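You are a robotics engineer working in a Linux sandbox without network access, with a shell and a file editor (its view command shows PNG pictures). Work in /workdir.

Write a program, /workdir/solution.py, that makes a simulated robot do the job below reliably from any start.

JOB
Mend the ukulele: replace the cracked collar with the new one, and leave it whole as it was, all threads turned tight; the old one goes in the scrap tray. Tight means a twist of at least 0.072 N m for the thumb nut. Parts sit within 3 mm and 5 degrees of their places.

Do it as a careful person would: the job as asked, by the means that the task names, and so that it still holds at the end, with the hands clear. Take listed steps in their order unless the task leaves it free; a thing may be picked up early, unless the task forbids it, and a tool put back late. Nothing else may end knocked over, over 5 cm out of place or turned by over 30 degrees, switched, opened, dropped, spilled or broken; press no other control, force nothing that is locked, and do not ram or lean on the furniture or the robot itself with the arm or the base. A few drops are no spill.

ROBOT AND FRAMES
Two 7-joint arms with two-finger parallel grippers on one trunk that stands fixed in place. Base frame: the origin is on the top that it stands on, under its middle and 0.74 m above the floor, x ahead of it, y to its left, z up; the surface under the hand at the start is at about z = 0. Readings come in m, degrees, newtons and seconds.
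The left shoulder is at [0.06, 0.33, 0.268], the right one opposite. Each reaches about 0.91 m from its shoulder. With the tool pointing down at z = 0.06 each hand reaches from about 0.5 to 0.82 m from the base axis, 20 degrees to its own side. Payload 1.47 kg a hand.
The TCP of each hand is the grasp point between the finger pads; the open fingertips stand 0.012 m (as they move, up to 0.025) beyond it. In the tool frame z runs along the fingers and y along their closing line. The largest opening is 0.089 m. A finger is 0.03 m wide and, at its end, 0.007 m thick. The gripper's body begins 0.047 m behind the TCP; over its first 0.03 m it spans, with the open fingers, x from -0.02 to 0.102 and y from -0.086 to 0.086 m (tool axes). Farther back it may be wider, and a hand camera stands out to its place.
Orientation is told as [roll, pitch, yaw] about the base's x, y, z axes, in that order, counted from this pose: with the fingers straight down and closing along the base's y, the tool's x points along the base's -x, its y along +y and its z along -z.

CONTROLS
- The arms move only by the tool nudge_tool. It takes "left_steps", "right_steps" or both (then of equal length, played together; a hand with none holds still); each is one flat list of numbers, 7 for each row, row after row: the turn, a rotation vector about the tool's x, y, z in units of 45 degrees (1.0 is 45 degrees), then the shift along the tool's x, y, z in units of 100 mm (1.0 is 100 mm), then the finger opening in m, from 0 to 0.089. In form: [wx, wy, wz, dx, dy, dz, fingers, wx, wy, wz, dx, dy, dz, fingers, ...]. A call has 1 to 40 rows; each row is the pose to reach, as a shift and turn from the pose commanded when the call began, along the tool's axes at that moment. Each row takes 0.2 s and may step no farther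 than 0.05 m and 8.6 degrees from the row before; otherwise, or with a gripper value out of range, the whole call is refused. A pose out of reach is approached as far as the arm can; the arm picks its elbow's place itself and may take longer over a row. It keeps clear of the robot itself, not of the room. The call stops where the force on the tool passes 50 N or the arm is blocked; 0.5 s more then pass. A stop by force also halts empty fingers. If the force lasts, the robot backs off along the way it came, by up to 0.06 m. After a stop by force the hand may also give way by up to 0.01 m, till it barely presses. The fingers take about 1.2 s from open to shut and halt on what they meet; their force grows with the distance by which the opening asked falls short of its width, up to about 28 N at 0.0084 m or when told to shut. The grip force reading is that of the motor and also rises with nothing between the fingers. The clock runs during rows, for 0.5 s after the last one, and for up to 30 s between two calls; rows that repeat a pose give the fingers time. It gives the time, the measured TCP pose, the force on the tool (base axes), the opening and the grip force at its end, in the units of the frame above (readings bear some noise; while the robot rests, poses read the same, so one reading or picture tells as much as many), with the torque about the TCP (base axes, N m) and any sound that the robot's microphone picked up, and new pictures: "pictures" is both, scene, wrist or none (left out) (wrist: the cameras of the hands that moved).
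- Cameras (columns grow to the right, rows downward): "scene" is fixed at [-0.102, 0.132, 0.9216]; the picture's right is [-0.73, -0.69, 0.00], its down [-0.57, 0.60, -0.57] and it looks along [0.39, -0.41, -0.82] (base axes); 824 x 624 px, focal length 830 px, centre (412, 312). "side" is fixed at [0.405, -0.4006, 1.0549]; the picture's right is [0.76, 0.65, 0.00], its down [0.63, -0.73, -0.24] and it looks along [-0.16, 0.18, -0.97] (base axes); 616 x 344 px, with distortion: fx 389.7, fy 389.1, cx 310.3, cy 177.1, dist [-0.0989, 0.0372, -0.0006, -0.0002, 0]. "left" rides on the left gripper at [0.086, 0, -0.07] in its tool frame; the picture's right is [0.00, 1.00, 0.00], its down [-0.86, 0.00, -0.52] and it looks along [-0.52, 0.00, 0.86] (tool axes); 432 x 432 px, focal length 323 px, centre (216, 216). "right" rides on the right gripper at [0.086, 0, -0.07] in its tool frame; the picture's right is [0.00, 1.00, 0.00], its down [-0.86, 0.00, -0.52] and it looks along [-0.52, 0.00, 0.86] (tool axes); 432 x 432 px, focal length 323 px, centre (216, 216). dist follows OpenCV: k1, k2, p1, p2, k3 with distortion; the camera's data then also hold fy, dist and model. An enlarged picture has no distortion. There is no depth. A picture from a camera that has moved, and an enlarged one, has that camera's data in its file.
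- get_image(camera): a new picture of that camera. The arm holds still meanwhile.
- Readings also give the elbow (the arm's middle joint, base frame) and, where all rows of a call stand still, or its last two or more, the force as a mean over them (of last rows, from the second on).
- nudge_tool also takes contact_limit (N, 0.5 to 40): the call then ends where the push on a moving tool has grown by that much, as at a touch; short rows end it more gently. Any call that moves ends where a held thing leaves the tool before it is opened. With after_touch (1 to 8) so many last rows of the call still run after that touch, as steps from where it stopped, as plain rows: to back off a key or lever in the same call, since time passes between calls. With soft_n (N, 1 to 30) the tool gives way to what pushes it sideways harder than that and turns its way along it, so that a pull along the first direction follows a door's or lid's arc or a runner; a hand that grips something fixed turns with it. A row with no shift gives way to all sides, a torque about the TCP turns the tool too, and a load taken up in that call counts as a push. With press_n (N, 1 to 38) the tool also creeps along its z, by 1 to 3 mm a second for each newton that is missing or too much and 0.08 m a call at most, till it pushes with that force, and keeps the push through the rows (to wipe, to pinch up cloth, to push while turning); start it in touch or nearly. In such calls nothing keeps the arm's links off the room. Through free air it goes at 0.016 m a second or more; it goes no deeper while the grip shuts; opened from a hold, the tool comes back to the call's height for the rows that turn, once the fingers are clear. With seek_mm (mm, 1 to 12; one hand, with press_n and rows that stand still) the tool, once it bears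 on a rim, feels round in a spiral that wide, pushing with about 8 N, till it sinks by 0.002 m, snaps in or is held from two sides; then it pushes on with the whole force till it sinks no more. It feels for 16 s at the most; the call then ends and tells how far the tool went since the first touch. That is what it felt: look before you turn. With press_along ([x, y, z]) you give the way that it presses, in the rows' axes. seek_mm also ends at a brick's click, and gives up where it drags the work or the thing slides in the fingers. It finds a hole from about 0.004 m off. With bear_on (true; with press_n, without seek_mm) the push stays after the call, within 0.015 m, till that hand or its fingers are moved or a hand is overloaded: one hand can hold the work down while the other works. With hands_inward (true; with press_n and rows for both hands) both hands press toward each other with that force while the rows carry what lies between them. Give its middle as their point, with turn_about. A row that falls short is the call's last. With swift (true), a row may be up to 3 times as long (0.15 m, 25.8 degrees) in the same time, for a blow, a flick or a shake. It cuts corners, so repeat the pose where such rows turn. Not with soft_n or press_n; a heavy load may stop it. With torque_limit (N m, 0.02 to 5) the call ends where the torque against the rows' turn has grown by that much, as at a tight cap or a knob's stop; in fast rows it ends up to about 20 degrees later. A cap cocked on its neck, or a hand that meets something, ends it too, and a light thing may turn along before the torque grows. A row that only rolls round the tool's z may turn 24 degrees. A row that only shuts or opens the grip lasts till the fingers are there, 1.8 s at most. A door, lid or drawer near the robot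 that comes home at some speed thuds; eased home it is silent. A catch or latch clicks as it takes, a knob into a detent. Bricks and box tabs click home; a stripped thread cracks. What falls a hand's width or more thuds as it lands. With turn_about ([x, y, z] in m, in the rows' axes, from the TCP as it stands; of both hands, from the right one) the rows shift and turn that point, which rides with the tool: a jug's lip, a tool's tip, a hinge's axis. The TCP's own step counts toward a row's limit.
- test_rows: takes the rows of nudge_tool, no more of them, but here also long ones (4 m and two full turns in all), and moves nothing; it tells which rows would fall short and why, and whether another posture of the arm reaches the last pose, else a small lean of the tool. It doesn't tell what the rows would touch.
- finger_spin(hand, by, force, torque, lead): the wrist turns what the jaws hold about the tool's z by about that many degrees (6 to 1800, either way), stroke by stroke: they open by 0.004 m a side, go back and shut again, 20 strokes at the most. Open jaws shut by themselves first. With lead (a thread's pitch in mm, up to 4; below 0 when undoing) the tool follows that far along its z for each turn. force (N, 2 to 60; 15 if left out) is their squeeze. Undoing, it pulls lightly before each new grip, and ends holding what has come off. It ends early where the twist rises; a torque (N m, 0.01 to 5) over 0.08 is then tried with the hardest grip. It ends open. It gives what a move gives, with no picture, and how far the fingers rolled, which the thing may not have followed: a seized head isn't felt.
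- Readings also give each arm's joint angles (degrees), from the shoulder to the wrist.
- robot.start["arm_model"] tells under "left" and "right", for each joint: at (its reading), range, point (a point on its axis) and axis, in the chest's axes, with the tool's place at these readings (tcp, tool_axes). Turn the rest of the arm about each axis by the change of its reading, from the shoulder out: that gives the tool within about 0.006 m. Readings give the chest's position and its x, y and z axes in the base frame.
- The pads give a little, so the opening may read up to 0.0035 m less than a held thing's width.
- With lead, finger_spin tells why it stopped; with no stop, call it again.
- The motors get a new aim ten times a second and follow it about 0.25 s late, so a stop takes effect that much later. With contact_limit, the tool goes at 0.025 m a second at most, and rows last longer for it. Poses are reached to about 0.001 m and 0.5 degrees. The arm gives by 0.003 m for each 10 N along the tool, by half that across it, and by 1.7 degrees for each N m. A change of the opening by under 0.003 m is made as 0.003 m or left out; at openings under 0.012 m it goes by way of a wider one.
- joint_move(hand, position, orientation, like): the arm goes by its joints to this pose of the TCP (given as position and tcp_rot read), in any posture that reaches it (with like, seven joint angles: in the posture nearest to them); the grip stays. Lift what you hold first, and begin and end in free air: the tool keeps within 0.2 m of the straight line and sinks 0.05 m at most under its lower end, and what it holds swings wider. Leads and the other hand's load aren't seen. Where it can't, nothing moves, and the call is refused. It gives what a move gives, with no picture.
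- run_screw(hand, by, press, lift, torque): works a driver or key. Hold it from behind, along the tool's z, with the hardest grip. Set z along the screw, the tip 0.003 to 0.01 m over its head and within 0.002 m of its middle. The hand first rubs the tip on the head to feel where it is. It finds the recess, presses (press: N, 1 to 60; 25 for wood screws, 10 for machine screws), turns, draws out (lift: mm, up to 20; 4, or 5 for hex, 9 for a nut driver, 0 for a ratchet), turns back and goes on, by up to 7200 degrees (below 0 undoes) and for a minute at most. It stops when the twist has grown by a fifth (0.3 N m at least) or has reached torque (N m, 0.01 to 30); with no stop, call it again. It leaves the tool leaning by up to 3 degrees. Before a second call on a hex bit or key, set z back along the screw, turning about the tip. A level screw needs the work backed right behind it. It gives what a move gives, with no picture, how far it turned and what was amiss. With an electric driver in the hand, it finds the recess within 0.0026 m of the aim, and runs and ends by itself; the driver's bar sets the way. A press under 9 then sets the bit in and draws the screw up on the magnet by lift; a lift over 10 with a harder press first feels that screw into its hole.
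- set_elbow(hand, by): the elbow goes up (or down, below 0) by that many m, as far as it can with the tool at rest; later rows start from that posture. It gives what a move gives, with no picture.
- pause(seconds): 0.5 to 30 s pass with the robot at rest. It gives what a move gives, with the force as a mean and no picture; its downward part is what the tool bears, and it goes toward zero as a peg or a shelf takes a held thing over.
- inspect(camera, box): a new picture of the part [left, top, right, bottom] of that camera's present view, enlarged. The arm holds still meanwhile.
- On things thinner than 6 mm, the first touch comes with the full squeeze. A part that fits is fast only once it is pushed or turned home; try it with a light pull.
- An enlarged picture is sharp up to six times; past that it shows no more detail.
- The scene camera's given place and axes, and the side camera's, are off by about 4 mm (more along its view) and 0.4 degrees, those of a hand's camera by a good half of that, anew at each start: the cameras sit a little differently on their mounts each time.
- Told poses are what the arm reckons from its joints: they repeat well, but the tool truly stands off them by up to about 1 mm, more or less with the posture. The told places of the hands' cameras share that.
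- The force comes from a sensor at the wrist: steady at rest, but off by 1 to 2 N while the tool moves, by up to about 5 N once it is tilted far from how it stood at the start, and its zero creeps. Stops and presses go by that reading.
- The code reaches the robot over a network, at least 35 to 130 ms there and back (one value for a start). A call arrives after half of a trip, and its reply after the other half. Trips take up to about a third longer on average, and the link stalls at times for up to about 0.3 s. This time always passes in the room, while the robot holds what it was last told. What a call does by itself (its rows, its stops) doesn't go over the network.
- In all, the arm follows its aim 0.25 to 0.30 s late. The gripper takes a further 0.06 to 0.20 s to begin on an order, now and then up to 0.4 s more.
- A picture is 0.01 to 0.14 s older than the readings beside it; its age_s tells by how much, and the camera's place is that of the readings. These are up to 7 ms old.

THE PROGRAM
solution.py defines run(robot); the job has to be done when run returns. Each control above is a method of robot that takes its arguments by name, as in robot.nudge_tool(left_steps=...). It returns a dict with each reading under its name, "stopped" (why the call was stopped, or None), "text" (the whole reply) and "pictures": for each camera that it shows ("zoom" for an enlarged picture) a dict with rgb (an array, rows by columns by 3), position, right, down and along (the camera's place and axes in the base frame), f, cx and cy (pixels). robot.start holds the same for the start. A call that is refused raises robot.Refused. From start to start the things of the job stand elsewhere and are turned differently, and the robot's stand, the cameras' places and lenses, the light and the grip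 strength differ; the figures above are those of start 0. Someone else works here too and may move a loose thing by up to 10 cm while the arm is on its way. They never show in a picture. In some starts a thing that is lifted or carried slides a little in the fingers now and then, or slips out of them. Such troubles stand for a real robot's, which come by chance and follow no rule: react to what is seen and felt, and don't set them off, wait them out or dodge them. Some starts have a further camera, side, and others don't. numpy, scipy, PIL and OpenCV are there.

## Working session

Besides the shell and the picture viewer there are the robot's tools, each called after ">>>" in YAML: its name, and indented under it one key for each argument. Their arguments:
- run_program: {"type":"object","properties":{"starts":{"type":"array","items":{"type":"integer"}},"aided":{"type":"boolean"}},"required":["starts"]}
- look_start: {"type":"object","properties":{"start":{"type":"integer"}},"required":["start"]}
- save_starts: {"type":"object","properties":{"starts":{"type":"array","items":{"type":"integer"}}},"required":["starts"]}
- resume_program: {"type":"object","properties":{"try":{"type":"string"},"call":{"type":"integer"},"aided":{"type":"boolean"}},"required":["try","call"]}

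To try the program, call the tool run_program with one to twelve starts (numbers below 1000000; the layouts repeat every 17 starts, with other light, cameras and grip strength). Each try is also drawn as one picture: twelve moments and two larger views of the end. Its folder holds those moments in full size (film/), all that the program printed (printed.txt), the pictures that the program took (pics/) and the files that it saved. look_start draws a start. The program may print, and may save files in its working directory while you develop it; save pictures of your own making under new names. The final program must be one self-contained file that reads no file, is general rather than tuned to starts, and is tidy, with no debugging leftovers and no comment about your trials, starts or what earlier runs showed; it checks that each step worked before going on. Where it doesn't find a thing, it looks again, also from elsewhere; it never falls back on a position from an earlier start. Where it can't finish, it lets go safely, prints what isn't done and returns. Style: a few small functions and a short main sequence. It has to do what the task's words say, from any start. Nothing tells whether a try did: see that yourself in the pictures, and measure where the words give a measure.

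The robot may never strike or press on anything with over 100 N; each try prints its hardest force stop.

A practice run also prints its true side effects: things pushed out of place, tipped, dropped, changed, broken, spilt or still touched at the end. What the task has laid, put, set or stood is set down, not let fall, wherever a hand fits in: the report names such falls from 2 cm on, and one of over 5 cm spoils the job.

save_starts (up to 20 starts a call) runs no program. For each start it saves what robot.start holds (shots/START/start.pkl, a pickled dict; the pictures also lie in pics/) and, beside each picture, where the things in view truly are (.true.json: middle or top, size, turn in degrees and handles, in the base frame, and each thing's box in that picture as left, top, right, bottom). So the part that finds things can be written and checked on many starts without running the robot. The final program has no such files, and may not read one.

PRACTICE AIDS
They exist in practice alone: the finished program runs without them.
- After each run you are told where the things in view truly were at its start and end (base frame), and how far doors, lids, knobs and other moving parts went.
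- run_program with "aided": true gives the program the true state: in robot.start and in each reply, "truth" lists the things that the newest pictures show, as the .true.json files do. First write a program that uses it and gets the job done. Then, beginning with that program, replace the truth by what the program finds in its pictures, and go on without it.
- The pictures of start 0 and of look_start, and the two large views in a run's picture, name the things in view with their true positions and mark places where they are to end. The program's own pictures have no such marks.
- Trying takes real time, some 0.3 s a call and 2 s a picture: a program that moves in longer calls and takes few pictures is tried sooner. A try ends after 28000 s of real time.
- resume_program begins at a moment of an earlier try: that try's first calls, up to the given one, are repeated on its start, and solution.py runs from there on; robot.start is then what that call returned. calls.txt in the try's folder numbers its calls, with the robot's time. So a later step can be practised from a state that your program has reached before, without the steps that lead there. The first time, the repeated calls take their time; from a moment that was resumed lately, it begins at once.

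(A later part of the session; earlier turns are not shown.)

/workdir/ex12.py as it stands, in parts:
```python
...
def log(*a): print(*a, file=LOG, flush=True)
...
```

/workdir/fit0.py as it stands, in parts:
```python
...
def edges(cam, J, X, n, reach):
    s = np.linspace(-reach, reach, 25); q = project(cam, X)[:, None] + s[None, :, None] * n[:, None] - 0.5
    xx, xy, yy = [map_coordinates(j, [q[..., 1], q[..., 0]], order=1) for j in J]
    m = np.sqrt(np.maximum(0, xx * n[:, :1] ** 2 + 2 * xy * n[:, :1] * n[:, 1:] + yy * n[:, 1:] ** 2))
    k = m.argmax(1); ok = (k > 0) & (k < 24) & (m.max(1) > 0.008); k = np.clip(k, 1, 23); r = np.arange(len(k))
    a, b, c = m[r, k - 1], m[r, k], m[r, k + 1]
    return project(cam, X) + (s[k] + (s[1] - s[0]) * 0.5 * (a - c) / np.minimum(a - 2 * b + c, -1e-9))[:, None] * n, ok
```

View /workdir/view/m.png

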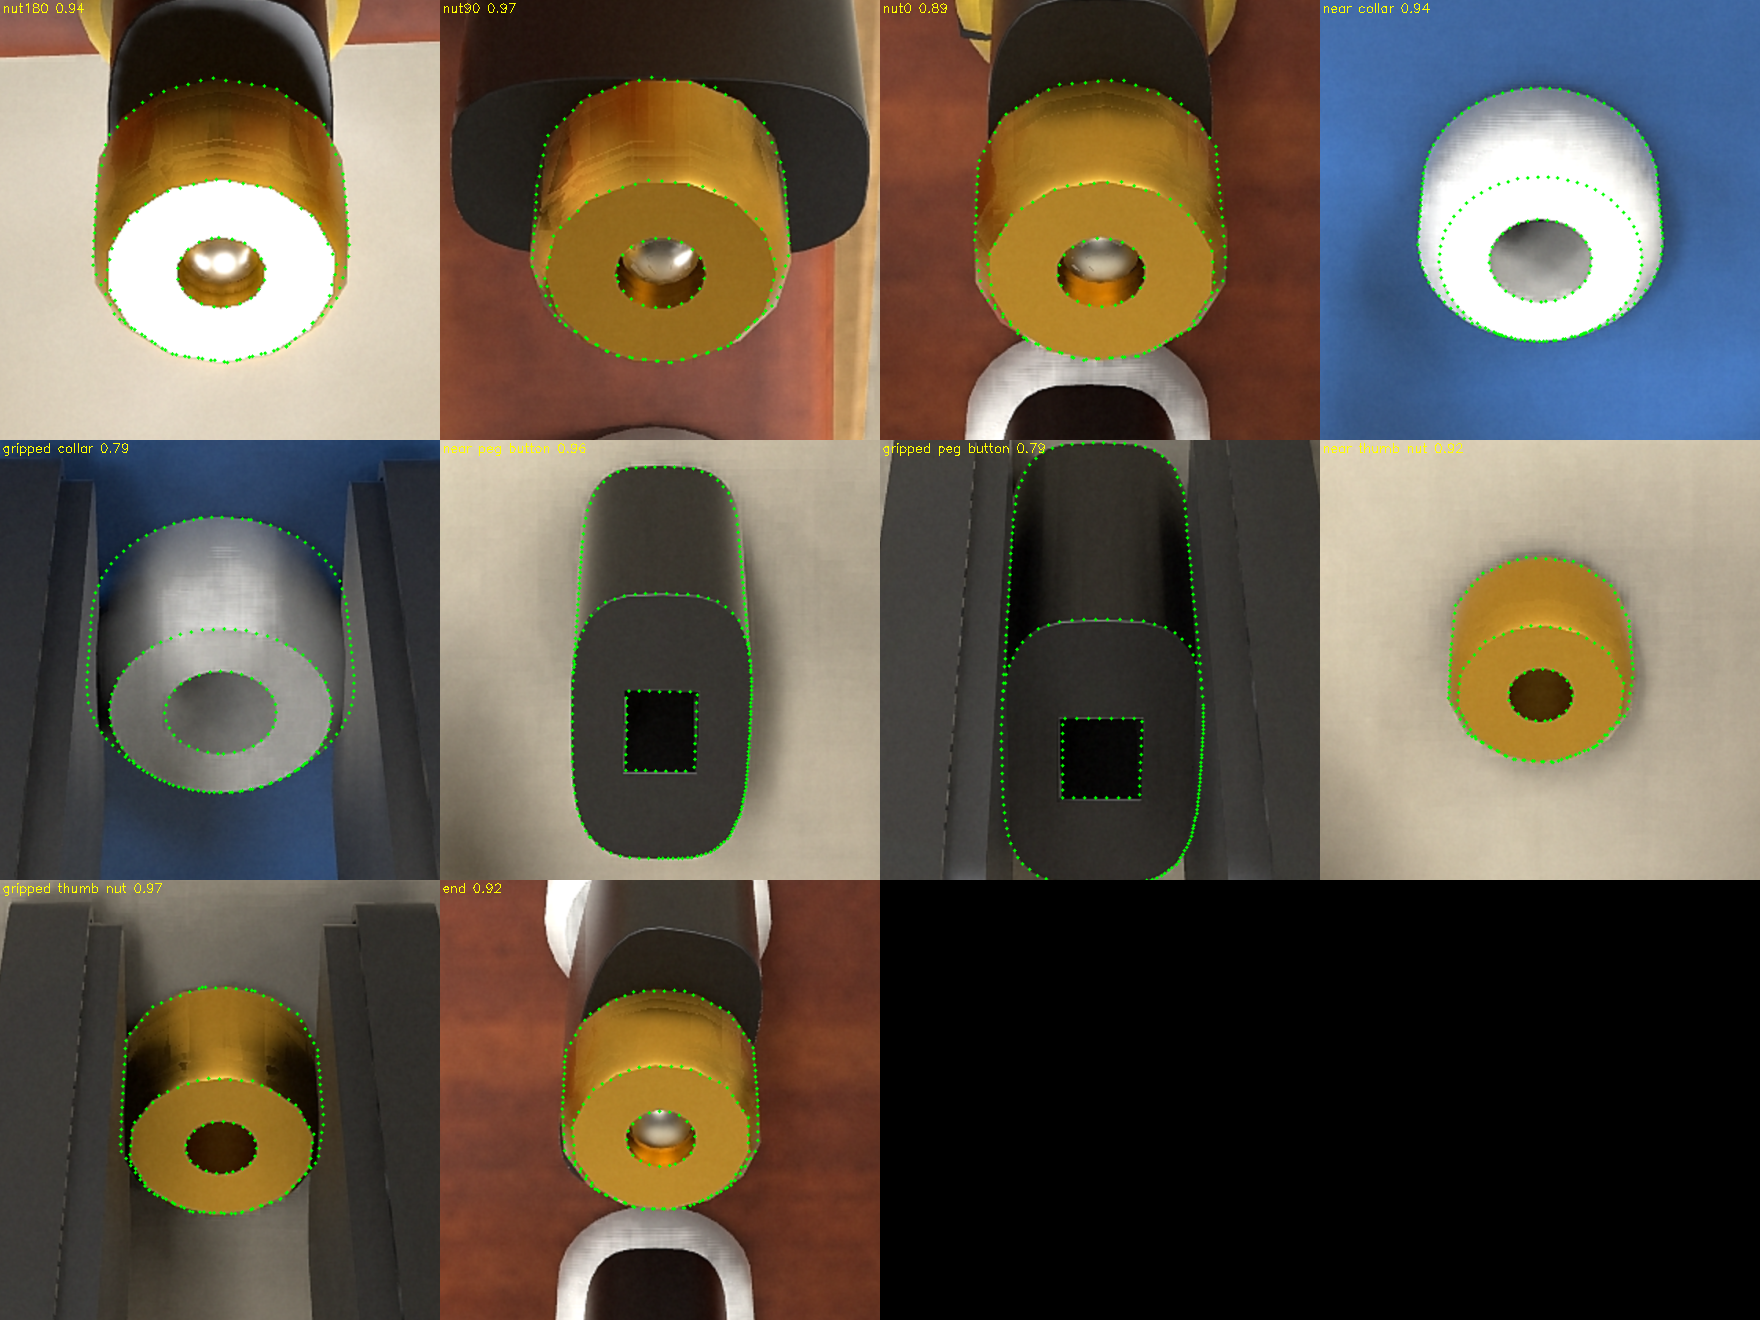

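```bash
mkdir -p /workdir/src && cd /workdir && cat > src/a_head.py <<'E'
"""Mends the ukulele: swaps the cracked collar of one tuning peg for the new one.

The left hand does the work and finds everything with its own camera. Lengths are in m and angles in degrees.
"""
import cv2
import numpy as np
from scipy.ndimage import map_coordinates
from scipy.optimize import least_squares
from scipy.spatial.transform import Rotation

UP = np.array([0.0, 0.0, 1.0])
TIP = 0.0255                 # the fingertips stand this far beyond the TCP when they are near shut
OPEN = 0.089
PEG_GRID = np.array([[x, y, 0] for x in (-0.021, 0.021) for y in (-0.0255, 0.0255)])   # across, along the neck
TWIST = 0.115                # N m; tight is 0.072
VIEWS = [(0.30, -0.05), (0.38, -0.16), (0.36, 0.10), (0.22, -0.12)]                    # where to look down from


class Trouble(Exception):
    """A step did not work."""


def turned(yaw, pitch=0.0):
    return Rotation.from_euler('yz', [pitch, yaw], degrees=True).as_matrix()


def tool(yaw, pitch=0.0):
    """The tool's axes with the fingers down."""
    return turned(yaw, pitch) @ np.diag([-1.0, 1.0, -1.0])


def heading(axes):
    return np.degrees(np.arctan2(-axes[0, 1], axes[1, 1]))


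def wrap(angle, period=360):
    return (angle + period / 2) % period - period / 2


def apart(a, b):
    """The level distance between points."""
    return np.linalg.norm((np.asarray(a) - b)[..., :2], axis=-1)

E
cat > src/b_parts.py <<'E'

# ---------------------------------------------------------------- the parts' shapes

def ring(a, b, z, corners=32, power=2.0, phase=0.0):
    """A level loop with the half axes a and b at the height z, all given in mm."""
    angle = (np.arange(corners) + phase) * 2 * np.pi / corners
    c, s = np.cos(angle), np.sin(angle)
    r = (abs(c) ** power + abs(s) ** power) ** (-1 / power)
    return np.column_stack([a * r * c, b * r * s, np.full(corners, z)]) / 1000


def lathe(corners, *profile):
    return [ring(r, r, z, corners) for r, z in profile]


class Part:
    """A part's shape about its middle, bore along z, and the pose at which it was last seen."""

    def __init__(self, name, colour, rings, bore, period):
        self.name, self.colour, self.rings, self.bore, self.period = name, colour, rings, bore, period
        self.body = np.vstack(rings)
        _, self.width, self.height = np.ptp(self.body, axis=0)
        self.centre, self.axes = None, np.eye(3)


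def make_parts():
    collar = lathe(32, (7.32, 5), (8.9, 2.86), (8.9, -4.3), (8.39, -5)), ring(3.67, 3.67, 0), 1
    nut = lathe(12, (6.15, 4.5), (6.82, 3.4), (6.82, -3.75), (6.2, -4.5)), ring(2.33, 2.33, 0), 30
    button = [ring(11.5, 6.15, z, power=3.5) for z in (8.5, -8.5)], ring(4.95, 3.46, 0, 4, phase=0.5), 180
    return (Part('thumb nut', 'yellow', *nut), Part('peg button', 'black', *button),
            Part('cracked collar', 'yellow', *collar), Part('new collar', 'white', *collar))

E
cat > src/c_fit.py <<'E'

# ---------------------------------------------------------------- fitting a shape to a picture

def project(pic, points):
    d = points - pic['position']
    flat = np.stack([d @ pic['right'], d @ pic['down']], -1) / (d @ pic['along'])[..., None]
    return flat * pic['f'] + [pic['cx'], pic['cy']]


def unproject(pic, pixel, z):
    ray = pic['along'] * pic['f'] + pic['right'] * (pixel[0] - pic['cx']) + pic['down'] * (pixel[1] - pic['cy'])
    return pic['position'] + ray * (z - pic['position'][2]) / ray[2]


def scale(pic, point):
    """Pixels for each m at that point."""
    return pic['f'] / ((point - pic['position']) @ pic['along'])


def lookup(image, pixels):
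    """The image's values at these pixels; zero outside it."""
    return map_coordinates(image, [pixels[..., 1] - 0.5, pixels[..., 0] - 0.5], order=1)


def edge_tensor(pic, blur):
    """The products xx, xy and yy of the colour gradient."""
    image = cv2.GaussianBlur(np.log(pic['rgb'].astype(np.float32) + 25), (0, 0), blur) * blur / 8
    gx, gy = cv2.Sobel(image, -1, 1, 0), cv2.Sobel(image, -1, 0, 1)
    return [(a * b).mean(-1) for a, b in ((gx, gx), (gx, gy), (gy, gy))]


def outline(pic, part, centre, axes):
    """Points on the part's visible edges, in its own axes, with their pixels and their normals in the picture."""
    corners = project(pic, centre + part.body @ axes.T).astype(np.float32)
    loops = [part.body[cv2.convexHull(corners, returnPoints=False).ravel()]]
    sight = pic['position'] - centre
    facing = sight @ axes[:, 2] / np.linalg.norm(sight)
    if abs(facing) > 0.3:
        rim = part.rings[0 if facing > 0 else -1]
        loops += [rim, part.bore + UP * rim[0, 2]]
    points, ahead = [], []
    for loop in loops:
        loop = np.vstack([loop, loop[:1]])
        length = np.append(0, np.linalg.norm(np.diff(loop, axis=0), axis=1).cumsum())
        at = np.arange(0.0003, length[-1], 0.0006)
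        for out, shift in ((points, 0), (ahead, -1e-5)):
            out.extend(np.column_stack([np.interp(at + shift, length, c) for c in loop.T]))
    pixels, further = (project(pic, centre + np.array(p) @ axes.T) for p in (points, ahead))
    normals = (further - pixels)[:, ::-1] * [1, -1]
    return np.array(points), pixels, normals / np.linalg.norm(normals, axis=1, keepdims=True)


def match(pic, part, poses, reach):
    """The best of these poses, each also shifted by up to reach: (score up to 1, centre, axes)."""
    size = scale(pic, poses[0][0])
    xx, xy, yy = edge_tensor(pic, max(1, 0.0003 * size))
    cos2, sin2 = (np.pad(t / (xx + yy + 0.012 ** 2), 1) for t in (xx - yy, 2 * xy))
    steps = np.arange(-reach, reach + 1e-9, 0.0004) * size
    shifts = np.stack(np.meshgrid(steps, steps), -1).reshape(-1, 1, 2)
    found = []
    for centre, axes in poses:
        _, pixels, n = outline(pic, part, centre, axes)
        u, v = np.clip((pixels + shifts + 1).astype(int), 0, len(cos2) - 1).T
        score = ((n[:, 0] ** 2 - n[:, 1] ** 2) @ cos2[v, u] + 2 * n[:, 0] * n[:, 1] @ sin2[v, u]) / len(n)
        found.append((score.max(), unproject(pic, project(pic, centre) + shifts[score.argmax(), 0], centre[2]), axes))
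    return max(found, key=lambda f: f[0])


def refine(pic, part, centre, axes, level):
    """Draws the part's outline onto the nearest edges; with level, the part keeps its tilt."""
    tensor, size = edge_tensor(pic, 1.3), scale(pic, centre)
    prior = np.array([5, 5, 5, *[500 if level else 0.3] * 2, 0.3])

    def moved(x):
        return centre + x[:3], Rotation.from_rotvec(x[3:]).as_matrix() @ axes

    def misfit(x):
        c, a = moved(x)
        return np.append(((project(pic, c + points @ a.T) - pixels) * n).sum(1) / size * 1000 - edge, x * prior)

    for reach in (1.0, 0.7, 0.5, 0.35, 0.35):
        points, pixels, n = outline(pic, part, centre, axes)
        steps = np.linspace(-reach, reach, 31)
        xx, xy, yy = (lookup(t, pixels + steps[:, None, None] * n * size / 1000) for t in tensor)
        strength = xx * n[:, 0] ** 2 + 2 * xy * n[:, 0] * n[:, 1] + yy * n[:, 1] ** 2
        peak = strength.argmax(0)
        good = (peak % 30 > 0) & (strength.max(0) > 0.008 ** 2)
        points, pixels, n, edge = points[good], pixels[good], n[good], steps[peak[good]]
        centre, axes = moved(least_squares(misfit, np.zeros(6), loss='soft_l1', f_scale=0.05, x_scale='jac').x)
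    return centre, axes


def fit(pic, part, poses, reach, level=True):
    """Finds the part near one of these poses: (score up to 1, centre, axes)."""
    _, centre, axes = match(pic, part, poses, reach)
    return match(pic, part, [refine(pic, part, centre, axes, level)], 0)

E
cat > t_fit.py <<'E'
import pickle,time,sys
for f in 'a_head b_parts c_fit'.split(): exec(open(f'src/{f}.py').read())
nut,button,old,new=make_parts()
P={'thumb nut':nut,'peg button':button,'cracked collar':old,'collar':new}
for r in (0,1,2,3,5,6,8,12):
    S=pickle.load(open(f'runs/016_start{r}/shots.pkl','rb'))
    A=[];B=[]
    for s in S:
        if s['tag'] in ('nut0','nut90','nut180'):
            c=np.array(s['P'])*[1,1,0]+UP*0.0735
            sc,c,a=fit(s['pic'],nut,[(c,turned(y)) for y in range(0,30,10)],0.006)
            A.append(np.hstack([np.eye(3)[:,:2],s['R']]));B.append(c-UP*0.0735)
    x,res,*_=np.linalg.lstsq(np.vstack(A),np.hstack(B),rcond=None)
    print('==',r,np.round(x*1000,2),'res',np.round((np.vstack(A)@x-np.hstack(B))*1000,1))
    for s in S:
        w=s['tag'].split(' ',1)
        if w[0] not in ('near','gripped','carried','peg','seated','lifted'): continue
        part=P[w[1]]
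        q=sorted([t for t in s['truth'] if t['name']==w[1]],key=lambda t:np.linalg.norm(np.array(t['centre'])-s['P']))
        if not q or np.linalg.norm(np.array(q[0]['centre'])-s['P'])>0.015: continue
        t=q[0]; pic=dict(s['pic']); pic['position']=pic['position']-s['R']@x[2:]
        t0=time.time(); c=np.array(t['centre'])+[0.002,-0.002,0.002]
        ys=range(0,part.period,10) if part is not button else [t['yaw']+90+d for d in (-7,3,13)]
        sc,c,a=fit(pic,part,[(c,turned(y)) for y in ys],0.005,level=w[0] in('near','peg'))
        print(f"{s['tag']:24s} {sc:.2f}",np.round((c-t['centre'])*1000,1),'tilt',np.round(np.degrees(s['R'].T@a[:,2])[:2],1),t['tilt'],'yaw',round(wrap(heading(a)-t['yaw']-90,180),1) if part is button else '', 'tool',np.round(s['R'].T@(c-s['p'])*1000,1),round(time.time()-t0,2))
E
python3 t_fit.py
```

```text
== 0 [ 294.29 -171.21   -1.58   -0.86    3.84] res [-0.   0.1 -0.2 -0.1 -0.2  0.4  0.1  0.  -0.2]
gripped thumb nut        0.80 [ 0.5 -1.  -0.7] tilt [-1.3  0.4] 2 yaw  tool [-1.1 -0.1 23.3] 0.31
lifted thumb nut         0.68 [ 0.4  0.1 -0.3] tilt [-0.6  0.2] 1 yaw  tool [-1.1 -0.3 22.6] 0.19
carried thumb nut        0.82 [ 1.4 -0.2 -1.1] tilt [-1.  0.] 1 yaw  tool [-1.2  0.3 23.8] 0.27
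peg peg button           0.85 [ 0.4 -0.4 -0.4] tilt [0.1 0. ] 0 yaw -0.0 tool [-0.5 -0.6 64. ] 0.34
gripped peg button       0.72 [ 3.5 -0.6 -2.9] tilt [1.8 0.2] 0 yaw -0.4 tool [-3.3 -0.3 20.8] 0.24
lifted peg button        0.84 [ 1.1 -0.4  0.1] tilt [-0.3 -0.8] 0 yaw 0.6 tool [-0.8 -0.3 18.6] 0.29
carried peg button       0.71 [ 1.1  0.1 -0.4] tilt [-0.5  1.1] 0 yaw -1.6 tool [-0.5  0.1 21.6] 0.31
peg cracked collar       0.72 [ 0.1 -0.5  0.6] tilt [0.3 0.1] 0 yaw  tool [-1.  -0.8 76.8] 0.19
gripped cracked collar   0.71 [ 0.5 -0.3  0.1] tilt [-0.5  0.5] 0 yaw  tool [-1.  -0.2 21.8] 0.16
lifted cracked collar    0.76 [0.4 0.1 0.1] tilt [-0.2  0.4] 0 yaw  tool [-1.1 -0.2 22.1] 0.24
== 1 [ 243.22 -121.16    0.69   -1.02    0.29] res [-0.1 -0.   0.   0.1 -0.1  0.3 -0.   0.1 -0.3]
gripped thumb nut        0.80 [-0.2 -0.3 -0.5] tilt [0.1 1.3] 1 yaw  tool [-0.5 -0.5 22.5] 0.26
lifted thumb nut         0.66 [-0.2  0.3 -0.6] tilt [1.2 0.6] 1 yaw  tool [ 0.1  0.  22.7] 0.31
carried thumb nut        0.84 [-0.5 -0.5 -0.7] tilt [0.6 1.3] 1 yaw  tool [-0.4 -0.  23.2] 0.26
peg peg button           0.87 [-0.8 -0.1 -0.2] tilt [ 0.2 -0.1] 0 yaw 0.5 tool [ 0.7 -0.1 63.9] 0.38
gripped peg button       0.73 [-0.5 -0.1 -0.1] tilt [-0.   1.2] 0 yaw -0.5 tool [ 0.6 -0.1 18.2] 0.3
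lifted peg button        0.82 [-1.2 -0.1  0.6] tilt [-0.2  0.8] 0 yaw -0.4 tool [ 0.5 -0.  18.4] 0.3
carried peg button       0.63 [-0.6  0.1  0.4] tilt [0.6 0.5] 0 yaw 0.5 tool [ 0.5 -0.1 18.2] 0.42
peg cracked collar       0.74 [-1.  -0.2  0.4] tilt [-0.  -0.1] 0 yaw  tool [ 1.1 -0.8 77.5] 0.24
gripped cracked collar   0.69 [-0.6 -0.6  0.2] tilt [-0.4  0.1] 0 yaw  tool [ 0.9 -0.1 23.1] 0.22
lifted cracked collar    0.76 [-1.3  0.   0.2] tilt [-0.6  0. ] 0 yaw  tool [ 1.4  0.1 22.7] 0.29
carried cracked collar   0.86 [-0.3  0.2 -0.3] tilt [0.2 0.2] 0 yaw  tool [ 1.1 -0.1 23.2] 0.23
near collar              0.90 [-0.4 -0.4  0.2] tilt [0.1 0.1] 0 yaw  tool [-0.4 -1.3 51. ] 0.24
gripped collar           0.78 [-0.4  0.1  0.3] tilt [-0.1  0.1] 0 yaw  tool [-0.  -0.2 21.6] 0.27
lifted collar            0.70 [-0.5  0.3 -0.1] tilt [-0.1 -0.3] 0 yaw  tool [-0.1  0.2 22.2] 0.28
carried collar           0.72 [-1.2 -0.4  0. ] tilt [-0.3  0.2] 0 yaw  tool [ 0.3 -0.1 21.6] 0.22
seated collar            0.68 [-1.5 -0.2  0.7] tilt [-0.5 -0.1] 0 yaw  tool [ 0.2 -0.3 21.3] 0.23
near peg button          0.93 [-0.7  0.1 -0.2] tilt [ 0. -0.] 0 yaw 0.2 tool [ 0.2 -1.2 52. ] 0.22
gripped peg button       0.21 [ 0.9 -5.4 -1.3] tilt [ 0.9 -1.8] 0 yaw 13.2 tool [-1.4 -4.7 20.1] 0.34
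lifted peg button        0.77 [-0.2  0.4  0.5] tilt [0.4 1.2] 0 yaw -0.3 tool [-0.1 -0.  19.2] 0.31
carried peg button       0.74 [-1.4 -0.2  0.3] tilt [-0.5  1.1] 0 yaw -0.8 tool [ 0.4  0.1 18.9] 0.35
seated peg button        0.72 [-0.4  0.1 -0.2] tilt [0.1 1.5] 0 yaw -0.3 tool [-0.2 -0.  18.9] 0.2
near thumb nut           0.89 [ 0.3 -0.4 -1.8] tilt [-0.   0.1] 0 yaw  tool [-0.3 -0.4 56.4] 0.2
gripped thumb nut        0.87 [ 0.1  0.  -1.1] tilt [ 0.2 -0.3] 0 yaw  tool [-0.1 -0.1 23.3] 0.28
lifted thumb nut         0.78 [ 0.2  0.6 -1.1] tilt [ 0.5 -0. ] 0 yaw  tool [-0.4  0.5 23.3] 0.28
carried thumb nut        0.80 [-0.1  0.1 -0.2] tilt [0.8 0.2] 0 yaw  tool [ 0.6 -0.  22.3] 0.25
seated thumb nut         0.78 [-1.1 -0.   0.1] tilt [-0.3 -0.8] 0 yaw  tool [ 1.2 -0.  21.8] 0.21
== 2 [ 258.55 -196.12    0.36   -2.21    1.97] res [ 0.1 -0.   0.2 -0.1  0.1  0.1 -0.  -0.1 -0.3]
gripped thumb nut        0.80 [ 1.3 -0.7 -0.6] tilt [-1.1  1. ] 2 yaw  tool [-0.7  0.6 23.4] 0.21
lifted thumb nut         0.67 [0.5 0.7 0.2] tilt [-1.  1.] 1 yaw  tool [-0.5 -0.6 23.3] 0.24
carried thumb nut        0.81 [ 1.3  0.2 -1.3] tilt [-0.5  0.8] 1 yaw  tool [-0.4 -0.  24.4] 0.29
peg peg button           0.85 [-1.1 -1.   0.2] tilt [-0.1  0. ] 0 yaw 0.3 tool [ 1.9  0.5 63.8] 0.33
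gripped peg button       0.74 [ 1.4  0.6 -1. ] tilt [0.6 0.3] 0 yaw -0.0 tool [-0.8 -0.6 19.3] 0.4
lifted peg button        0.85 [ 0.4  0.2 -0.2] tilt [-0.1  1. ] 0 yaw -0.4 tool [ 0.  -0.2 18.8] 0.31
carried peg button       0.60 [ 0. -0. -0.] tilt [-0.  -0.4] 0 yaw -0.2 tool [ 0.2 -0.1 19. ] 0.2
peg cracked collar       0.74 [ 0.8 -1.1 -0.3] tilt [-0.1  0. ] 0 yaw  tool [ 0.2 -1.3 78.3] 0.25
gripped cracked collar   0.74 [ 0.7  0.1 -0.1] tilt [-0.5  0.4] 0 yaw  tool [-0.5 -0.3 22.3] 0.17
lifted cracked collar    0.78 [ 0.7 -0.3  0.5] tilt [-0.5  0.1] 0 yaw  tool [-0.7 -0.4 22.3] 0.28
carried cracked collar   0.85 [ 0.6 -0.2 -0.3] tilt [-0.3  0.2] 0 yaw  tool [-0.8 -0.3 22.1] 0.22
near collar              0.95 [ 0.7 -0.5 -0.5] tilt [-0.  -0.1] 0 yaw  tool [ 31.8 -18.5 116.5] 0.18
== 3 [ 294.86 -170.57    1.03   -1.74   -2.17] res [ 0.1 -0.1 -0.1  0.   0.1  0.  -0.1 -0.1  0. ]
gripped thumb nut        0.76 [ 1.5  0.2 -0.3] tilt [-0.9  1. ] 1 yaw  tool [-0.5  0.5 24.6] 0.22
lifted thumb nut         0.76 [ 2.   1.  -1.5] tilt [0.1 1. ] 1 yaw  tool [-1.5  0.4 24.9] 0.24
carried thumb nut        0.82 [ 1.5  0.8 -0.3] tilt [-0.6  0.7] 1 yaw  tool [-0.7  0.2 24.6] 0.3
peg peg button           0.86 [ 1.6  0.6 -0.1] tilt [0.1 0.1] 0 yaw 0.2 tool [-2.1 -0.4 63.7] 0.15
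gripped peg button       0.75 [ 2.4  1.  -1.4] tilt [1.4 0.3] 0 yaw -0.6 tool [-3.1  0.5 20.1] 0.36
lifted peg button        0.77 [ 0.7  0.9 -0.4] tilt [0.2 0.8] 0 yaw -1.5 tool [-1.2  0.6 18.9] 0.28
carried peg button       0.77 [ 0.8  1.2 -0.4] tilt [0.3 0.8] 0 yaw -1.0 tool [-1.1  1.  19.2] 0.13
peg cracked collar       0.73 [ 1.1 -0.4  0.3] tilt [0.1 0.1] 0 yaw  tool [-1.8 -0.8 77.3] 0.11
gripped cracked collar   0.70 [0.9 0.  0.3] tilt [-0.2  0.6] 0 yaw  tool [-1.8  0.3 22. ] 0.12
lifted cracked collar    0.69 [ 1.1  0.2 -0.6] tilt [0.2 0.5] 0 yaw  tool [-1.9  0.4 22.3] 0.12
carried cracked collar   0.84 [1.4 0.4 0.3] tilt [0.4 0.5] 0 yaw  tool [-1.5  0.8 22.3] 0.12
near collar              0.91 [ 0.6  1.1 -0.1] tilt [0.1 0.2] 0 yaw  tool [-1.8  1.9 51.1] 0.08
gripped collar           0.82 [ 0.5  1.  -0.2] tilt [0.  0.9] 0 yaw  tool [-0.9  0.4 22.9] 0.12
lifted collar            0.73 [ 1.1  0.6 -0.8] tilt [0.  1.3] 0 yaw  tool [-0.9  0.6 22.9] 0.1
carried collar           0.78 [1.  1.  0.7] tilt [-0.1  1. ] 0 yaw  tool [-0.5  0.5 22.4] 0.17
seated collar            0.74 [0.4 0.7 0.6] tilt [-0.1  0.7] 0 yaw  tool [-0.2  0.2 22.1] 0.15
near peg button          0.92 [ 0.7  0.7 -0.7] tilt [-0.1  0. ] 0 yaw -0.6 tool [-1.2  1.2 52. ] 0.14
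gripped peg button       0.85 [ 0.5  0.8 -0.5] tilt [0.1 1.6] 0 yaw -1.6 tool [ 0.   0.8 18.5] 0.14
lifted peg button        0.70 [ 1.2  0.9 -0.1] tilt [0.2 1.9] 0 yaw -1.6 tool [-0.1  0.1 18.1] 0.17
carried peg button       0.77 [1.  1.  0.4] tilt [-0.1  0.9] 0 yaw -1.3 tool [-0.2  0.7 21. ] 0.14
seated peg button        0.73 [ 0.7  0.3 -0.7] tilt [-0.1  1.5] 0 yaw -1.7 tool [-0.4  0.4 21.4] 0.14
near thumb nut           0.90 [ 1.6  0.2 -2. ] tilt [ 0.2 -0.1] 0 yaw  tool [-1.6 -0.  56.8] 0.12
gripped thumb nut        0.83 [ 1.3  0.7 -1.1] tilt [0.4 1.9] 0 yaw  tool [-1.   0.3 23.5] 0.15
lifted thumb nut         0.80 [ 1.2  1.2 -0.9] tilt [0.4 0.2] 0 yaw  tool [-0.3  0.5 22.8] 0.17
carried thumb nut        0.78 [1.1 0.7 0.4] tilt [0.6 1.1] 0 yaw  tool [-0.8  0.4 23. ] 0.17
seated thumb nut         0.77 [0.3 0.7 0. ] tilt [ 0.6 -1.7] 0 yaw  tool [ 0.2  0.4 22.6] 0.13
== 5 [ 293.59 -171.03   -0.95    0.96    3.86] res [-0.1  0.1  0.3  0.1 -0.2  0.3  0.1  0.1 -0.6]
gripped thumb nut        0.81 [ 0.  -0.6  0.3] tilt [0.3 1.4] 1 yaw  tool [ 0.  -0.5 22.2] 0.12
lifted thumb nut         0.72 [-0.3 -0.3 -0.1] tilt [ 1.2 -0.2] 1 yaw  tool [ 0.1 -0.2 23. ] 0.12
carried thumb nut        0.83 [ 0.5 -0.5 -0.3] tilt [0.7 0.7] 1 yaw  tool [-0.2 -0.  22.9] 0.12
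peg peg button           0.85 [-0.6 -0.3 -0.1] tilt [ 0.1 -0.1] 0 yaw 0.5 tool [ 0.7 -0.2 64.4] 0.14
gripped peg button       0.75 [-0.7 -0.2  0.4] tilt [-0.3 -1. ] 0 yaw 1.2 tool [ 0.5 -0.1 17.5] 0.12
lifted peg button        0.72 [-1.   0.2  1.8] tilt [-0.5  0.2] 0 yaw 1.2 tool [ 0.9 -0.  17.2] 0.13
carried peg button       0.65 [-0.1 -0.5  0.5] tilt [-0.4 -1.4] 0 yaw 1.6 tool [ 0.3 -0.1 18. ] 0.14
peg cracked collar       0.72 [-0.6 -0.3  0.4] tilt [0. 0.] 0 yaw  tool [ 0.6 -1.5 77.5] 0.11
gripped cracked collar   0.71 [-0.4 -0.5  0. ] tilt [-0.3 -0. ] 0 yaw  tool [-0.2 -0.1 22.8] 0.12
lifted cracked collar    0.73 [-0.3 -0.3  0.6] tilt [-0.2  0. ] 0 yaw  tool [ 0.  -0.1 22. ] 0.11
carried cracked collar   0.82 [-0.   0.1  0.4] tilt [ 0.2 -0.3] 0 yaw  tool [ 0.2  0.2 22.7] 0.12
near collar              0.91 [-0.1  0.4  0.4] tilt [0.1 0.1] 0 yaw  tool [ 0.3 -0.8 50.6] 0.1
gripped collar           0.84 [0.2 0.4 0.3] tilt [0.1 0.2] 0 yaw  tool [-0.2  0.1 21.9] 0.12
lifted collar            0.77 [0.1 0.3 0.6] tilt [0.  0.7] 0 yaw  tool [-0.6 -0.4 21.8] 0.09
carried collar           0.78 [-0.6 -0.2  0.6] tilt [-0.1  0.6] 0 yaw  tool [ 0.1 -0.1 21.7] 0.17
seated collar            0.75 [-0.5 -0.3  0.5] tilt [-0.2  0.2] 0 yaw  tool [ 0.2 -0.1 21.7] 0.17
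near peg button          0.92 [-0.6 -0.3  0. ] tilt [0.1 0.1] 0 yaw 0.1 tool [-0.9 -1.3 50.1] 0.19
gripped peg button       0.70 [-1.5 -0.3  0.7] tilt [-0.1  0.2] 0 yaw -2.5 tool [ 1.8 -0.3 17.2] 0.21
lifted peg button        0.70 [-1.6 -0.7  2.2] tilt [ 0.7 -0.1] 0 yaw -2.4 tool [ 2.4 -0.9 16. ] 0.2
carried peg button       0.73 [-1.   0.1  0.8] tilt [-0.6 -0.1] 0 yaw 1.4 tool [ 1.4 -0.  17.3] 0.2
seated peg button        0.77 [-0.7 -0.4  0. ] tilt [-0.1 -1.2] 0 yaw 1.2 tool [ 0.9  0.1 17.8] 0.21
near thumb nut           0.88 [-0.3 -0.1 -1.3] tilt [-0.3  0.1] 0 yaw  tool [-0.1 -0.2 55.8] 0.15
gripped thumb nut        0.86 [ 0.  -0.4 -0.8] tilt [-0.2 -0.6] 1 yaw  tool [-0.1  0.2 22.9] 0.16
lifted thumb nut         0.79 [ 0.2 -0.7 -1. ] tilt [-0.1 -1.1] 1 yaw  tool [-0.3 -0.9 22.4] 0.15
carried thumb nut        0.79 [-0.2 -0.2  0.6] tilt [-0.1 -0.9] 1 yaw  tool [ 0.3  0.4 22.2] 0.12
seated thumb nut         0.78 [-0.6 -0.3  0.3] tilt [-0.2  0.4] 0 yaw  tool [ 0.7 -0.4 22.1] 0.12
== 6 [ 1.9419e+02 -1.7051e+02  1.6700e+00 -1.0000e-02 -2.4800e+00] res [ 0.  -0.   0.3 -0.   0.1 -0.1 -0.  -0.  -0.2]
gripped thumb nut        0.81 [ 0.4 -0.6 -0.8] tilt [-0.9  0.6] 1 yaw  tool [-0.9  0.4 22.8] 0.14
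lifted thumb nut         0.70 [ 1.  1. -1.] tilt [-0.6 -0. ] 1 yaw  tool [-1.8  0.4 23.1] 0.11
carried thumb nut        0.83 [ 1.7  0.  -0.7] tilt [-0.4 -0.1] 1 yaw  tool [-1.9  0.4 22.9] 0.12
peg peg button           0.84 [0.1 0.4 0.4] tilt [-0.1 -0.1] 0 yaw 0.2 tool [ 0.2 -0.7 63.5] 0.14
gripped peg button       0.76 [ 1.6  0.7 -0.6] tilt [ 0.9 -0. ] 0 yaw 0.1 tool [-2.5  0.2 19.2] 0.13
lifted peg button        0.78 [0.6 0.1 0.6] tilt [0.  0.3] 0 yaw -0.2 tool [-1.3  0.4 18.3] 0.15
carried peg button       0.77 [0.2 0.9 0.4] tilt [ 0.1 -0.4] 0 yaw -0.0 tool [-1.1  0.  18.5] 0.18
peg cracked collar       0.69 [0.7 0.4 0.2] tilt [0.  0.2] 0 yaw  tool [-1.1  0.4 77.8] 0.11
gripped cracked collar   0.72 [ 0.9 -0.1  0.3] tilt [-0.4 -0.1] 0 yaw  tool [-1.4  0.3 22.1] 0.13
lifted cracked collar    0.75 [ 0.6 -0.1 -0.1] tilt [ 0.1 -0.1] 0 yaw  tool [-1.2  0.2 22.1] 0.13
carried cracked collar   0.83 [0.7 0.2 0.8] tilt [-0.2  0.1] 0 yaw  tool [-1.1  0.7 22.1] 0.11
near collar              0.90 [ 0.4  1.1 -0.2] tilt [0.1 0.2] 0 yaw  tool [-1.2  0.5 50.7] 0.1
gripped collar           0.84 [1.  1.  0.1] tilt [0.1 0. ] 0 yaw  tool [-1.7  0.6 21.7] 0.13
lifted collar            0.74 [0.7 0.8 0.1] tilt [0.1 0.3] 0 yaw  tool [-1.6  0.1 21.7] 0.15
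carried collar           0.83 [0.5 0.  0.2] tilt [-0.2 -0.1] 0 yaw  tool [-1.8  0.3 22.1] 0.17
seated collar            0.75 [1.3 0.2 0.7] tilt [-0.2 -0.4] 0 yaw  tool [-1.8  0.5 21.6] 0.13
near peg button          0.91 [0.5 0.5 0.2] tilt [0.1 0.2] 0 yaw -0.0 tool [-1.   0.6 50.8] 0.14
gripped peg button       0.79 [0.9 0.1 0. ] tilt [ 0.2 -0.3] 0 yaw 0.5 tool [-0.6  0.1 18.6] 0.12
lifted peg button        0.81 [0.8 0.6 0.6] tilt [ 0.  -0.2] 0 yaw 0.7 tool [-0.5  0.2 18.5] 0.14
carried peg button       0.80 [0.9 0.8 0.9] tilt [-0.1  0.4] 0 yaw -0.1 tool [-0.2  0.5 18.7] 0.15
seated peg button        0.76 [ 0.5  0.2 -0.1] tilt [0.1 0.7] 0 yaw -0.2 tool [-0.4  0.4 18.9] 0.19
near thumb nut           0.92 [ 1.1  0.3 -0.9] tilt [0.  0.1] 0 yaw  tool [-2.3  0.1 56. ] 0.16
gripped thumb nut        0.89 [ 1.2 -0.2 -0.5] tilt [0.2 0. ] 0 yaw  tool [-1.5  0.4 23.4] 0.16
lifted thumb nut         0.83 [ 1.1  0.2 -0. ] tilt [-0.1  0.2] 0 yaw  tool [-1.4  0.  23.1] 0.16
carried thumb nut        0.80 [1.4 0.4 0.3] tilt [ 0.1 -0.1] 0 yaw  tool [-1.4  0.4 22.8] 0.17
seated thumb nut         0.80 [ 1.3  0.4 -0.4] tilt [0.  0.1] 0 yaw  tool [-1.1  0.5 23.3] 0.12
== 8 [ 2.4456e+02 -1.7023e+02  5.0000e-02  1.6000e+00  1.5300e+00] res [-0.   0.1  0.1 -0.  -0.1  0.1  0.1  0.  -0.2]
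gripped thumb nut        0.79 [0.7 0.6 0.2] tilt [-0.7  1.2] 1 yaw  tool [ 0.6 -0.2 23.9] 0.1
lifted thumb nut         0.83 [ 1.3  0.8 -1.2] tilt [-0.1 -0.2] 1 yaw  tool [-0.7  0.4 24.8] 0.11
carried thumb nut        0.84 [ 1.6  0.7 -0.9] tilt [-0.3 -0.5] 1 yaw  tool [-0.5  0.4 24.6] 0.12
peg peg button           0.85 [0.2 0.6 0.3] tilt [0.3 0.1] 0 yaw -0.0 tool [-0.9  0.6 63.7] 0.14
gripped peg button       0.74 [ 0.6  0.4 -0.3] tilt [0.4 0.4] 1 yaw -0.7 tool [-0.7  0.7 18.9] 0.14
lifted peg button        0.74 [ 0.8  0.3 -0.1] tilt [ 0.2 -0.9] 1 yaw 0.2 tool [-0.9  0.5 18.9] 0.14
carried peg button       0.81 [ 0.6 -0.   0.9] tilt [ 0.  -1.9] 0 yaw 0.7 tool [-0.4  0.4 18.4] 0.14
peg cracked collar       0.72 [0.9 0.6 0.3] tilt [ 0.  -0.1] 0 yaw  tool [-0.2  0.3 78. ] 0.11
gripped cracked collar   0.72 [0.9 0.1 0. ] tilt [-0.3 -0.6] 0 yaw  tool [-0.6  0.4 23.1] 0.12
lifted cracked collar    0.74 [0.6 0.9 0. ] tilt [-0.3 -0.4] 0 yaw  tool [-0.6  0.3 23.3] 0.12
carried cracked collar   0.85 [ 0.8  0.4 -0.1] tilt [-0.1 -0.7] 0 yaw  tool [-0.5  0.3 22.8] 0.12
near collar              0.92 [ 0.4  0.5 -0. ] tilt [0.1 0.1] 0 yaw  tool [-1.  -0.3 51.7] 0.11
gripped collar           0.83 [ 0.7  0.8 -0.1] tilt [-0.1  0.3] 0 yaw  tool [-1.   0.3 23. ] 0.11
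lifted collar            0.72 [ 1.3  0.6 -0.5] tilt [-0.2  0.6] 0 yaw  tool [-1.6  0.3 22.9] 0.1
carried collar           0.84 [0.5 0.4 0.1] tilt [-0.2 -0. ] 0 yaw  tool [-0.9  0.4 22.9] 0.12
seated collar            0.76 [0.4 0.2 0.2] tilt [-0.2  0.3] 0 yaw  tool [-0.3  0.3 22.9] 0.12
near peg button          0.92 [0.3 0.4 0.3] tilt [-0.   0.1] 0 yaw -0.7 tool [-1.   0.2 50.7] 0.11
gripped peg button       0.83 [ 0.8  0.6 -0.1] tilt [ 0.1 -0.9] 0 yaw 0.6 tool [-1.2  0.4 18.4] 0.14
lifted peg button        0.74 [0.6 0.5 0.8] tilt [-0.2 -1. ] 0 yaw 0.5 tool [-1.2  0.3 18.5] 0.14
carried peg button       0.71 [0.9 0.6 0.3] tilt [-0.  -0.3] 0 yaw -0.2 tool [-1.4  0.5 18.6] 0.15
seated peg button        0.76 [ 3.3  0.4 -2.1] tilt [ 1.6 -0.5] 0 yaw -0.1 tool [-3.6  0.4 20.7] 0.14
near thumb nut           0.88 [ 0.8  0.6 -1.3] tilt [-0.  0.] 0 yaw  tool [ 0.1 -0.1 56.2] 0.1
gripped thumb nut        0.87 [ 1.   0.4 -1. ] tilt [ 0.1 -0.3] 0 yaw  tool [-0.9  0.7 23. ] 0.12
lifted thumb nut         0.81 [ 1.4  1.  -0.6] tilt [ 0.3 -0. ] 0 yaw  tool [-1.   0.4 22.9] 0.14
carried thumb nut        0.84 [ 1.8  0.  -1. ] tilt [ 0.3 -0.2] 0 yaw  tool [-0.8  0.1 23.2] 0.13
seated thumb nut         0.81 [ 1.3  0.7 -0.9] tilt [ 0.  -0.1] 0 yaw  tool [-0.8  0.5 23.3] 0.14
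== 12 [ 2.5765e+02 -1.9618e+02  1.5000e+00  1.5000e-01 -2.7000e-01] res [ 0.   0.2  0.3 -0.3 -0.2 -0.2  0.2 -0.  -0.1]
gripped thumb nut        0.78 [ 0.1 -0.7 -0.1] tilt [-0.9  0.8] 1 yaw  tool [-0.5 -0.4 22.7] 0.1
lifted thumb nut         0.69 [ 0.   0.2 -0.2] tilt [-0.6  0.7] 1 yaw  tool [-0.4  0.1 22.8] 0.11
carried thumb nut        0.82 [ 0.7  0.3 -1. ] tilt [0.2 0.4] 1 yaw  tool [-0.8  0.7 23.2] 0.1
peg peg button           0.85 [-0.8 -0.4 -0.2] tilt [-0.   0.1] 0 yaw 0.4 tool [ 2.2  0.5 64.5] 0.13
gripped peg button       0.73 [-0.2  0.6 -0.5] tilt [0.2 0.3] 0 yaw 0.4 tool [ 0.1  0.2 18.9] 0.13
lifted peg button        0.80 [ 0.1  0.5 -0.5] tilt [-0.3  1.3] 0 yaw 0.3 tool [ 0.3  0.1 18.9] 0.13
carried peg button       0.62 [-0.3 -0.1  0.1] tilt [0.3 0.1] 0 yaw 0.5 tool [ 0.1  0.5 19.3] 0.13
peg cracked collar       0.74 [-0.4 -0.1 -0.2] tilt [0.1 0.1] 0 yaw  tool [ 0.2 -1.  78.4] 0.08
gripped cracked collar   0.70 [ 0.1 -0.4  0.2] tilt [-0.2  0.4] 0 yaw  tool [ 0.9  0.1 22.3] 0.11
lifted cracked collar    0.78 [-0.4 -0.2 -0.4] tilt [-0.2  0.1] 0 yaw  tool [ 0.5  0.2 22.6] 0.11
carried cracked collar   0.84 [ 0.2 -0.  -0.4] tilt [0.1 0.2] 0 yaw  tool [ 0.3  0.1 22.6] 0.12
near collar              0.90 [-0.7 -0.6 -0.1] tilt [-0.2 -0.2] 0 yaw  tool [ 1.1 -0.4 50.1] 0.1
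gripped collar           0.75 [ 0.2  0.1 -0.3] tilt [-0.5 -0.1] 0 yaw  tool [ 0.8  0.2 21.6] 0.1
lifted collar            0.68 [0.2 0.  0. ] tilt [-0.7  0.3] 0 yaw  tool [ 0.5  0.3 21.5] 0.1
carried collar           0.69 [-0.1  0.4 -0.2] tilt [-0.7  0.2] 0 yaw  tool [ 0.9  0.  21.1] 0.1
seated collar            0.69 [-0.6 -0.4  0. ] tilt [-0.9 -0.1] 0 yaw  tool [ 1.1  0.2 21.4] 0.1
near peg button          0.91 [-0.4 -0.4 -0.1] tilt [0.2 0. ] 0 yaw 0.6 tool [-0.3  0.  51.4] 0.13
gripped peg button       0.22 [-2.2 -0.4  0.9] tilt [-1.5  3.2] 0 yaw -10.3 tool [ 1.7  1.2 17.5] 0.13
lifted peg button        0.77 [-0.1  0.5  0.1] tilt [0.3 1.3] 0 yaw -0.5 tool [ 0.5 -0.3 18.4] 0.12
carried peg button       0.78 [-0.5  0.5  0. ] tilt [-0.4  0.9] 0 yaw -0.4 tool [-0.   0.3 18.6] 0.14
seated peg button        0.77 [ 0.2  0.3 -1. ] tilt [-0.   0.6] 0 yaw -0.0 tool [-0.3  0.3 19.2] 0.13
near thumb nut           0.92 [-0.1  0.2 -1.8] tilt [-0.1 -0.2] 0 yaw  tool [ 0.6 -0.2 57.7] 0.12
gripped thumb nut        0.88 [ 0.   0.4 -1.2] tilt [0.1 0.1] 0 yaw  tool [ 0.2  0.3 24. ] 0.11
lifted thumb nut         0.81 [ 0.5  0.9 -0.9] tilt [-0.4  0.1] 0 yaw  tool [-0.2 -0.4 23.8] 0.11
carried thumb nut        0.76 [-0.   0.2  0. ] tilt [-0.2 -0.3] 0 yaw  tool [ 0.4  0.2 23.8] 0.12
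seated thumb nut         0.78 [-0.2  0.  -0.1] tilt [-0.5 -0. ] 0 yaw  tool [ 1.  -0.1 23.3] 0.11
```

```bash
cd /workdir && python3 - <<'E'
s=open('src/c_fit.py').read()
s=s.replace('''def refine(pic, part, centre, axes, level):
    """Draws the part's outline onto the nearest edges; with level, the part keeps its tilt."""''','''def refine(pic, part, centre, axes, held):
    """Draws the part's outline onto the nearest edges. A held part may tilt, and the pads hide its flanks."""''')
s=s.replace("*[500 if level else 0.3] * 2","*[HP if held else 500] * 2")
s=s.replace("        points, pixels, n, edge =","        if held:\n            good &= abs(points @ axes.T @ pic['right']) < part.width / 2 - MARG\n        points, pixels, n, edge =")
s=s.replace("reach, level=True","reach, held=False").replace("centre, axes, level)], 0)","centre, axes, held)], 0)")
open('src/c_fit.py','w').write(s)
E
cat > t_fit2.py <<'E'
import pickle,time,sys
for f in 'a_head b_parts c_fit'.split(): exec(open(f'src/{f}.py').read())
nut,button,old,new=make_parts()
P={'thumb nut':nut,'peg button':button,'cracked collar':old,'collar':new}
cases=[]
for r in (0,1,2,3,5,6,8,12):
    S=pickle.load(open(f'runs/016_start{r}/shots.pkl','rb'))
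    A=[];B=[]
    for s in S:
        if s['tag'] in ('nut0','nut90','nut180'):
            c=np.array(s['P'])*[1,1,0]+UP*0.0735
            sc,c,a=fit(s['pic'],nut,[(c,turned(y)) for y in range(0,30,10)],0.006)
            A.append(np.hstack([np.eye(3)[:,:2],s['R']]));B.append(c-UP*0.0735)
    x,res,*_=np.linalg.lstsq(np.vstack(A),np.hstack(B),rcond=None)
    off=np.append(x[:2]-np.array([s for s in S if s['tag']=='nut0'][0]['P'])[:2],0)
    for s in S:
        w=s['tag'].split(' ',1)
        if w[0] not in ('gripped','carried','seated','lifted'): continue
        part=P[w[1]]
        q=sorted([t for t in s['truth'] if t['name']==w[1]],key=lambda t:np.linalg.norm(np.array(t['centre'])-s['P']))
        if not q or np.linalg.norm(np.array(q[0]['centre'])-s['P'])>0.015: continue
        t=q[0]; pic=dict(s['pic']); pic['position']=pic['position']-s['R']@x[2:]
        cases.append((r,s['tag'],pic,part,t,np.array(t['centre'])+off))
for MARG,HP in eval(sys.argv[1]):
    E={}
    for r,tag,pic,part,t,c0 in cases:
        for d in ([0.001,-0.002,0.003],[0,0,0],[-0.001,0,-0.003]):
            ys=range(0,part.period,10) if part is not button else [t['yaw']+90+d for d in (0,)]
            sc,c,a=fit(pic,part,[(c0+d,turned(y)) for y in ys],0.005,held=True)
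            if sc<0.35: continue
            E.setdefault(part.name,[]).append([*(c-c0)*1000,np.degrees(np.arccos(a[2,2])),wrap(heading(a)-t['yaw']-90,180)*(part is button),sc])
    print(MARG,HP)
    for k,v in E.items():
        v=np.array(v); print('  ',k,len(v),'mean',v.mean(0).round(2),'sd',v.std(0).round(2),'max',abs(v).max(0).round(1))
E
python3 t_fit2.py "[(-1,0.3),(0.0005,0.3),(0.0012,0.3),(0.0012,5)]"
```

```text
-1 0.3
   thumb nut 144 mean [ 0.55  0.01 -0.49  0.82  0.    0.8 ] sd [0.43 0.47 0.54 0.51 0.   0.05] max [1.6 1.1 1.5 2.7 0.  0.9]
   peg button 138 mean [ 0.31  0.12 -0.05  0.93 -0.1   0.75] sd [0.79 0.43 0.87 0.48 0.88 0.06] max [3.3 1.2 2.9 2.  2.  0.9]
   cracked collar 69 mean [ 0.26 -0.13  0.05  0.4   0.    0.77] sd [0.3  0.3  0.36 0.17 0.   0.06] max [0.7 0.6 0.8 1.  0.  0.9]
   new collar 72 mean [0.21 0.09 0.12 0.5  0.   0.76] sd [0.48 0.35 0.38 0.28 0.   0.05] max [1.3 0.6 0.8 1.2 0.  0.9]
0.0005 0.3
   thumb nut 144 mean [ 0.19  0.03 -0.03  0.85  0.    0.79] sd [0.4  0.37 0.52 0.45 0.   0.05] max [1.1 0.8 1.3 2.3 0.  0.9]
   peg button 138 mean [-0.09  0.04  0.33  0.33 -0.01  0.74] sd [0.41 0.44 0.45 0.32 0.42 0.06] max [3.1 2.8 3.3 3.6 1.  0.9]
   cracked collar 69 mean [ 0.1  -0.16  0.23  0.47  0.    0.77] sd [0.29 0.29 0.35 0.17 0.   0.06] max [0.7 0.7 1.  1.  0.  0.9]
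   new collar 72 mean [0.12 0.11 0.21 0.44 0.   0.76] sd [0.44 0.35 0.39 0.19 0.   0.05] max [1.1 0.6 0.8 0.8 0.  0.9]
0.0012 0.3
   thumb nut 144 mean [-0.01  0.03  0.18  0.97  0.    0.79] sd [1.01 0.38 0.98 0.83 0.   0.06] max [7.4 0.9 6.8 6.7 0.  0.9]
   peg button 138 mean [-0.1   0.03  0.35  0.37  0.07  0.74] sd [0.53 0.58 0.6  0.43 0.49 0.06] max [4.9 5.2 5.9 5.  1.6 0.8]
   cracked collar 69 mean [ 0.13 -0.15  0.19  0.46  0.    0.77] sd [0.28 0.3  0.35 0.17 0.   0.06] max [0.7 0.6 0.9 0.9 0.  0.9]
   new collar 72 mean [0.13 0.11 0.2  0.45 0.   0.76] sd [0.45 0.35 0.39 0.19 0.   0.06] max [1.1 0.6 0.8 0.8 0.  0.8]
0.0012 5
   thumb nut 144 mean [-0.01  0.03  0.19  0.98  0.    0.79] sd [1.02 0.37 0.99 0.84 0.   0.06] max [7.7 0.9 7.1 6.8 0.  0.9]
   peg button 138 mean [-0.1   0.03  0.35  0.36  0.06  0.74] sd [0.52 0.58 0.6  0.43 0.48 0.06] max [4.9 5.2 5.9 5.  1.4 0.9]
   cracked collar 69 mean [ 0.12 -0.15  0.2   0.46  0.    0.77] sd [0.29 0.29 0.35 0.17 0.   0.06] max [0.7 0.6 0.9 0.9 0.  0.9]
   new collar 72 mean [0.13 0.11 0.2  0.45 0.   0.76] sd [0.45 0.35 0.39 0.19 0.   0.05] max [1.1 0.6 0.8 0.8 0.  0.8]
```

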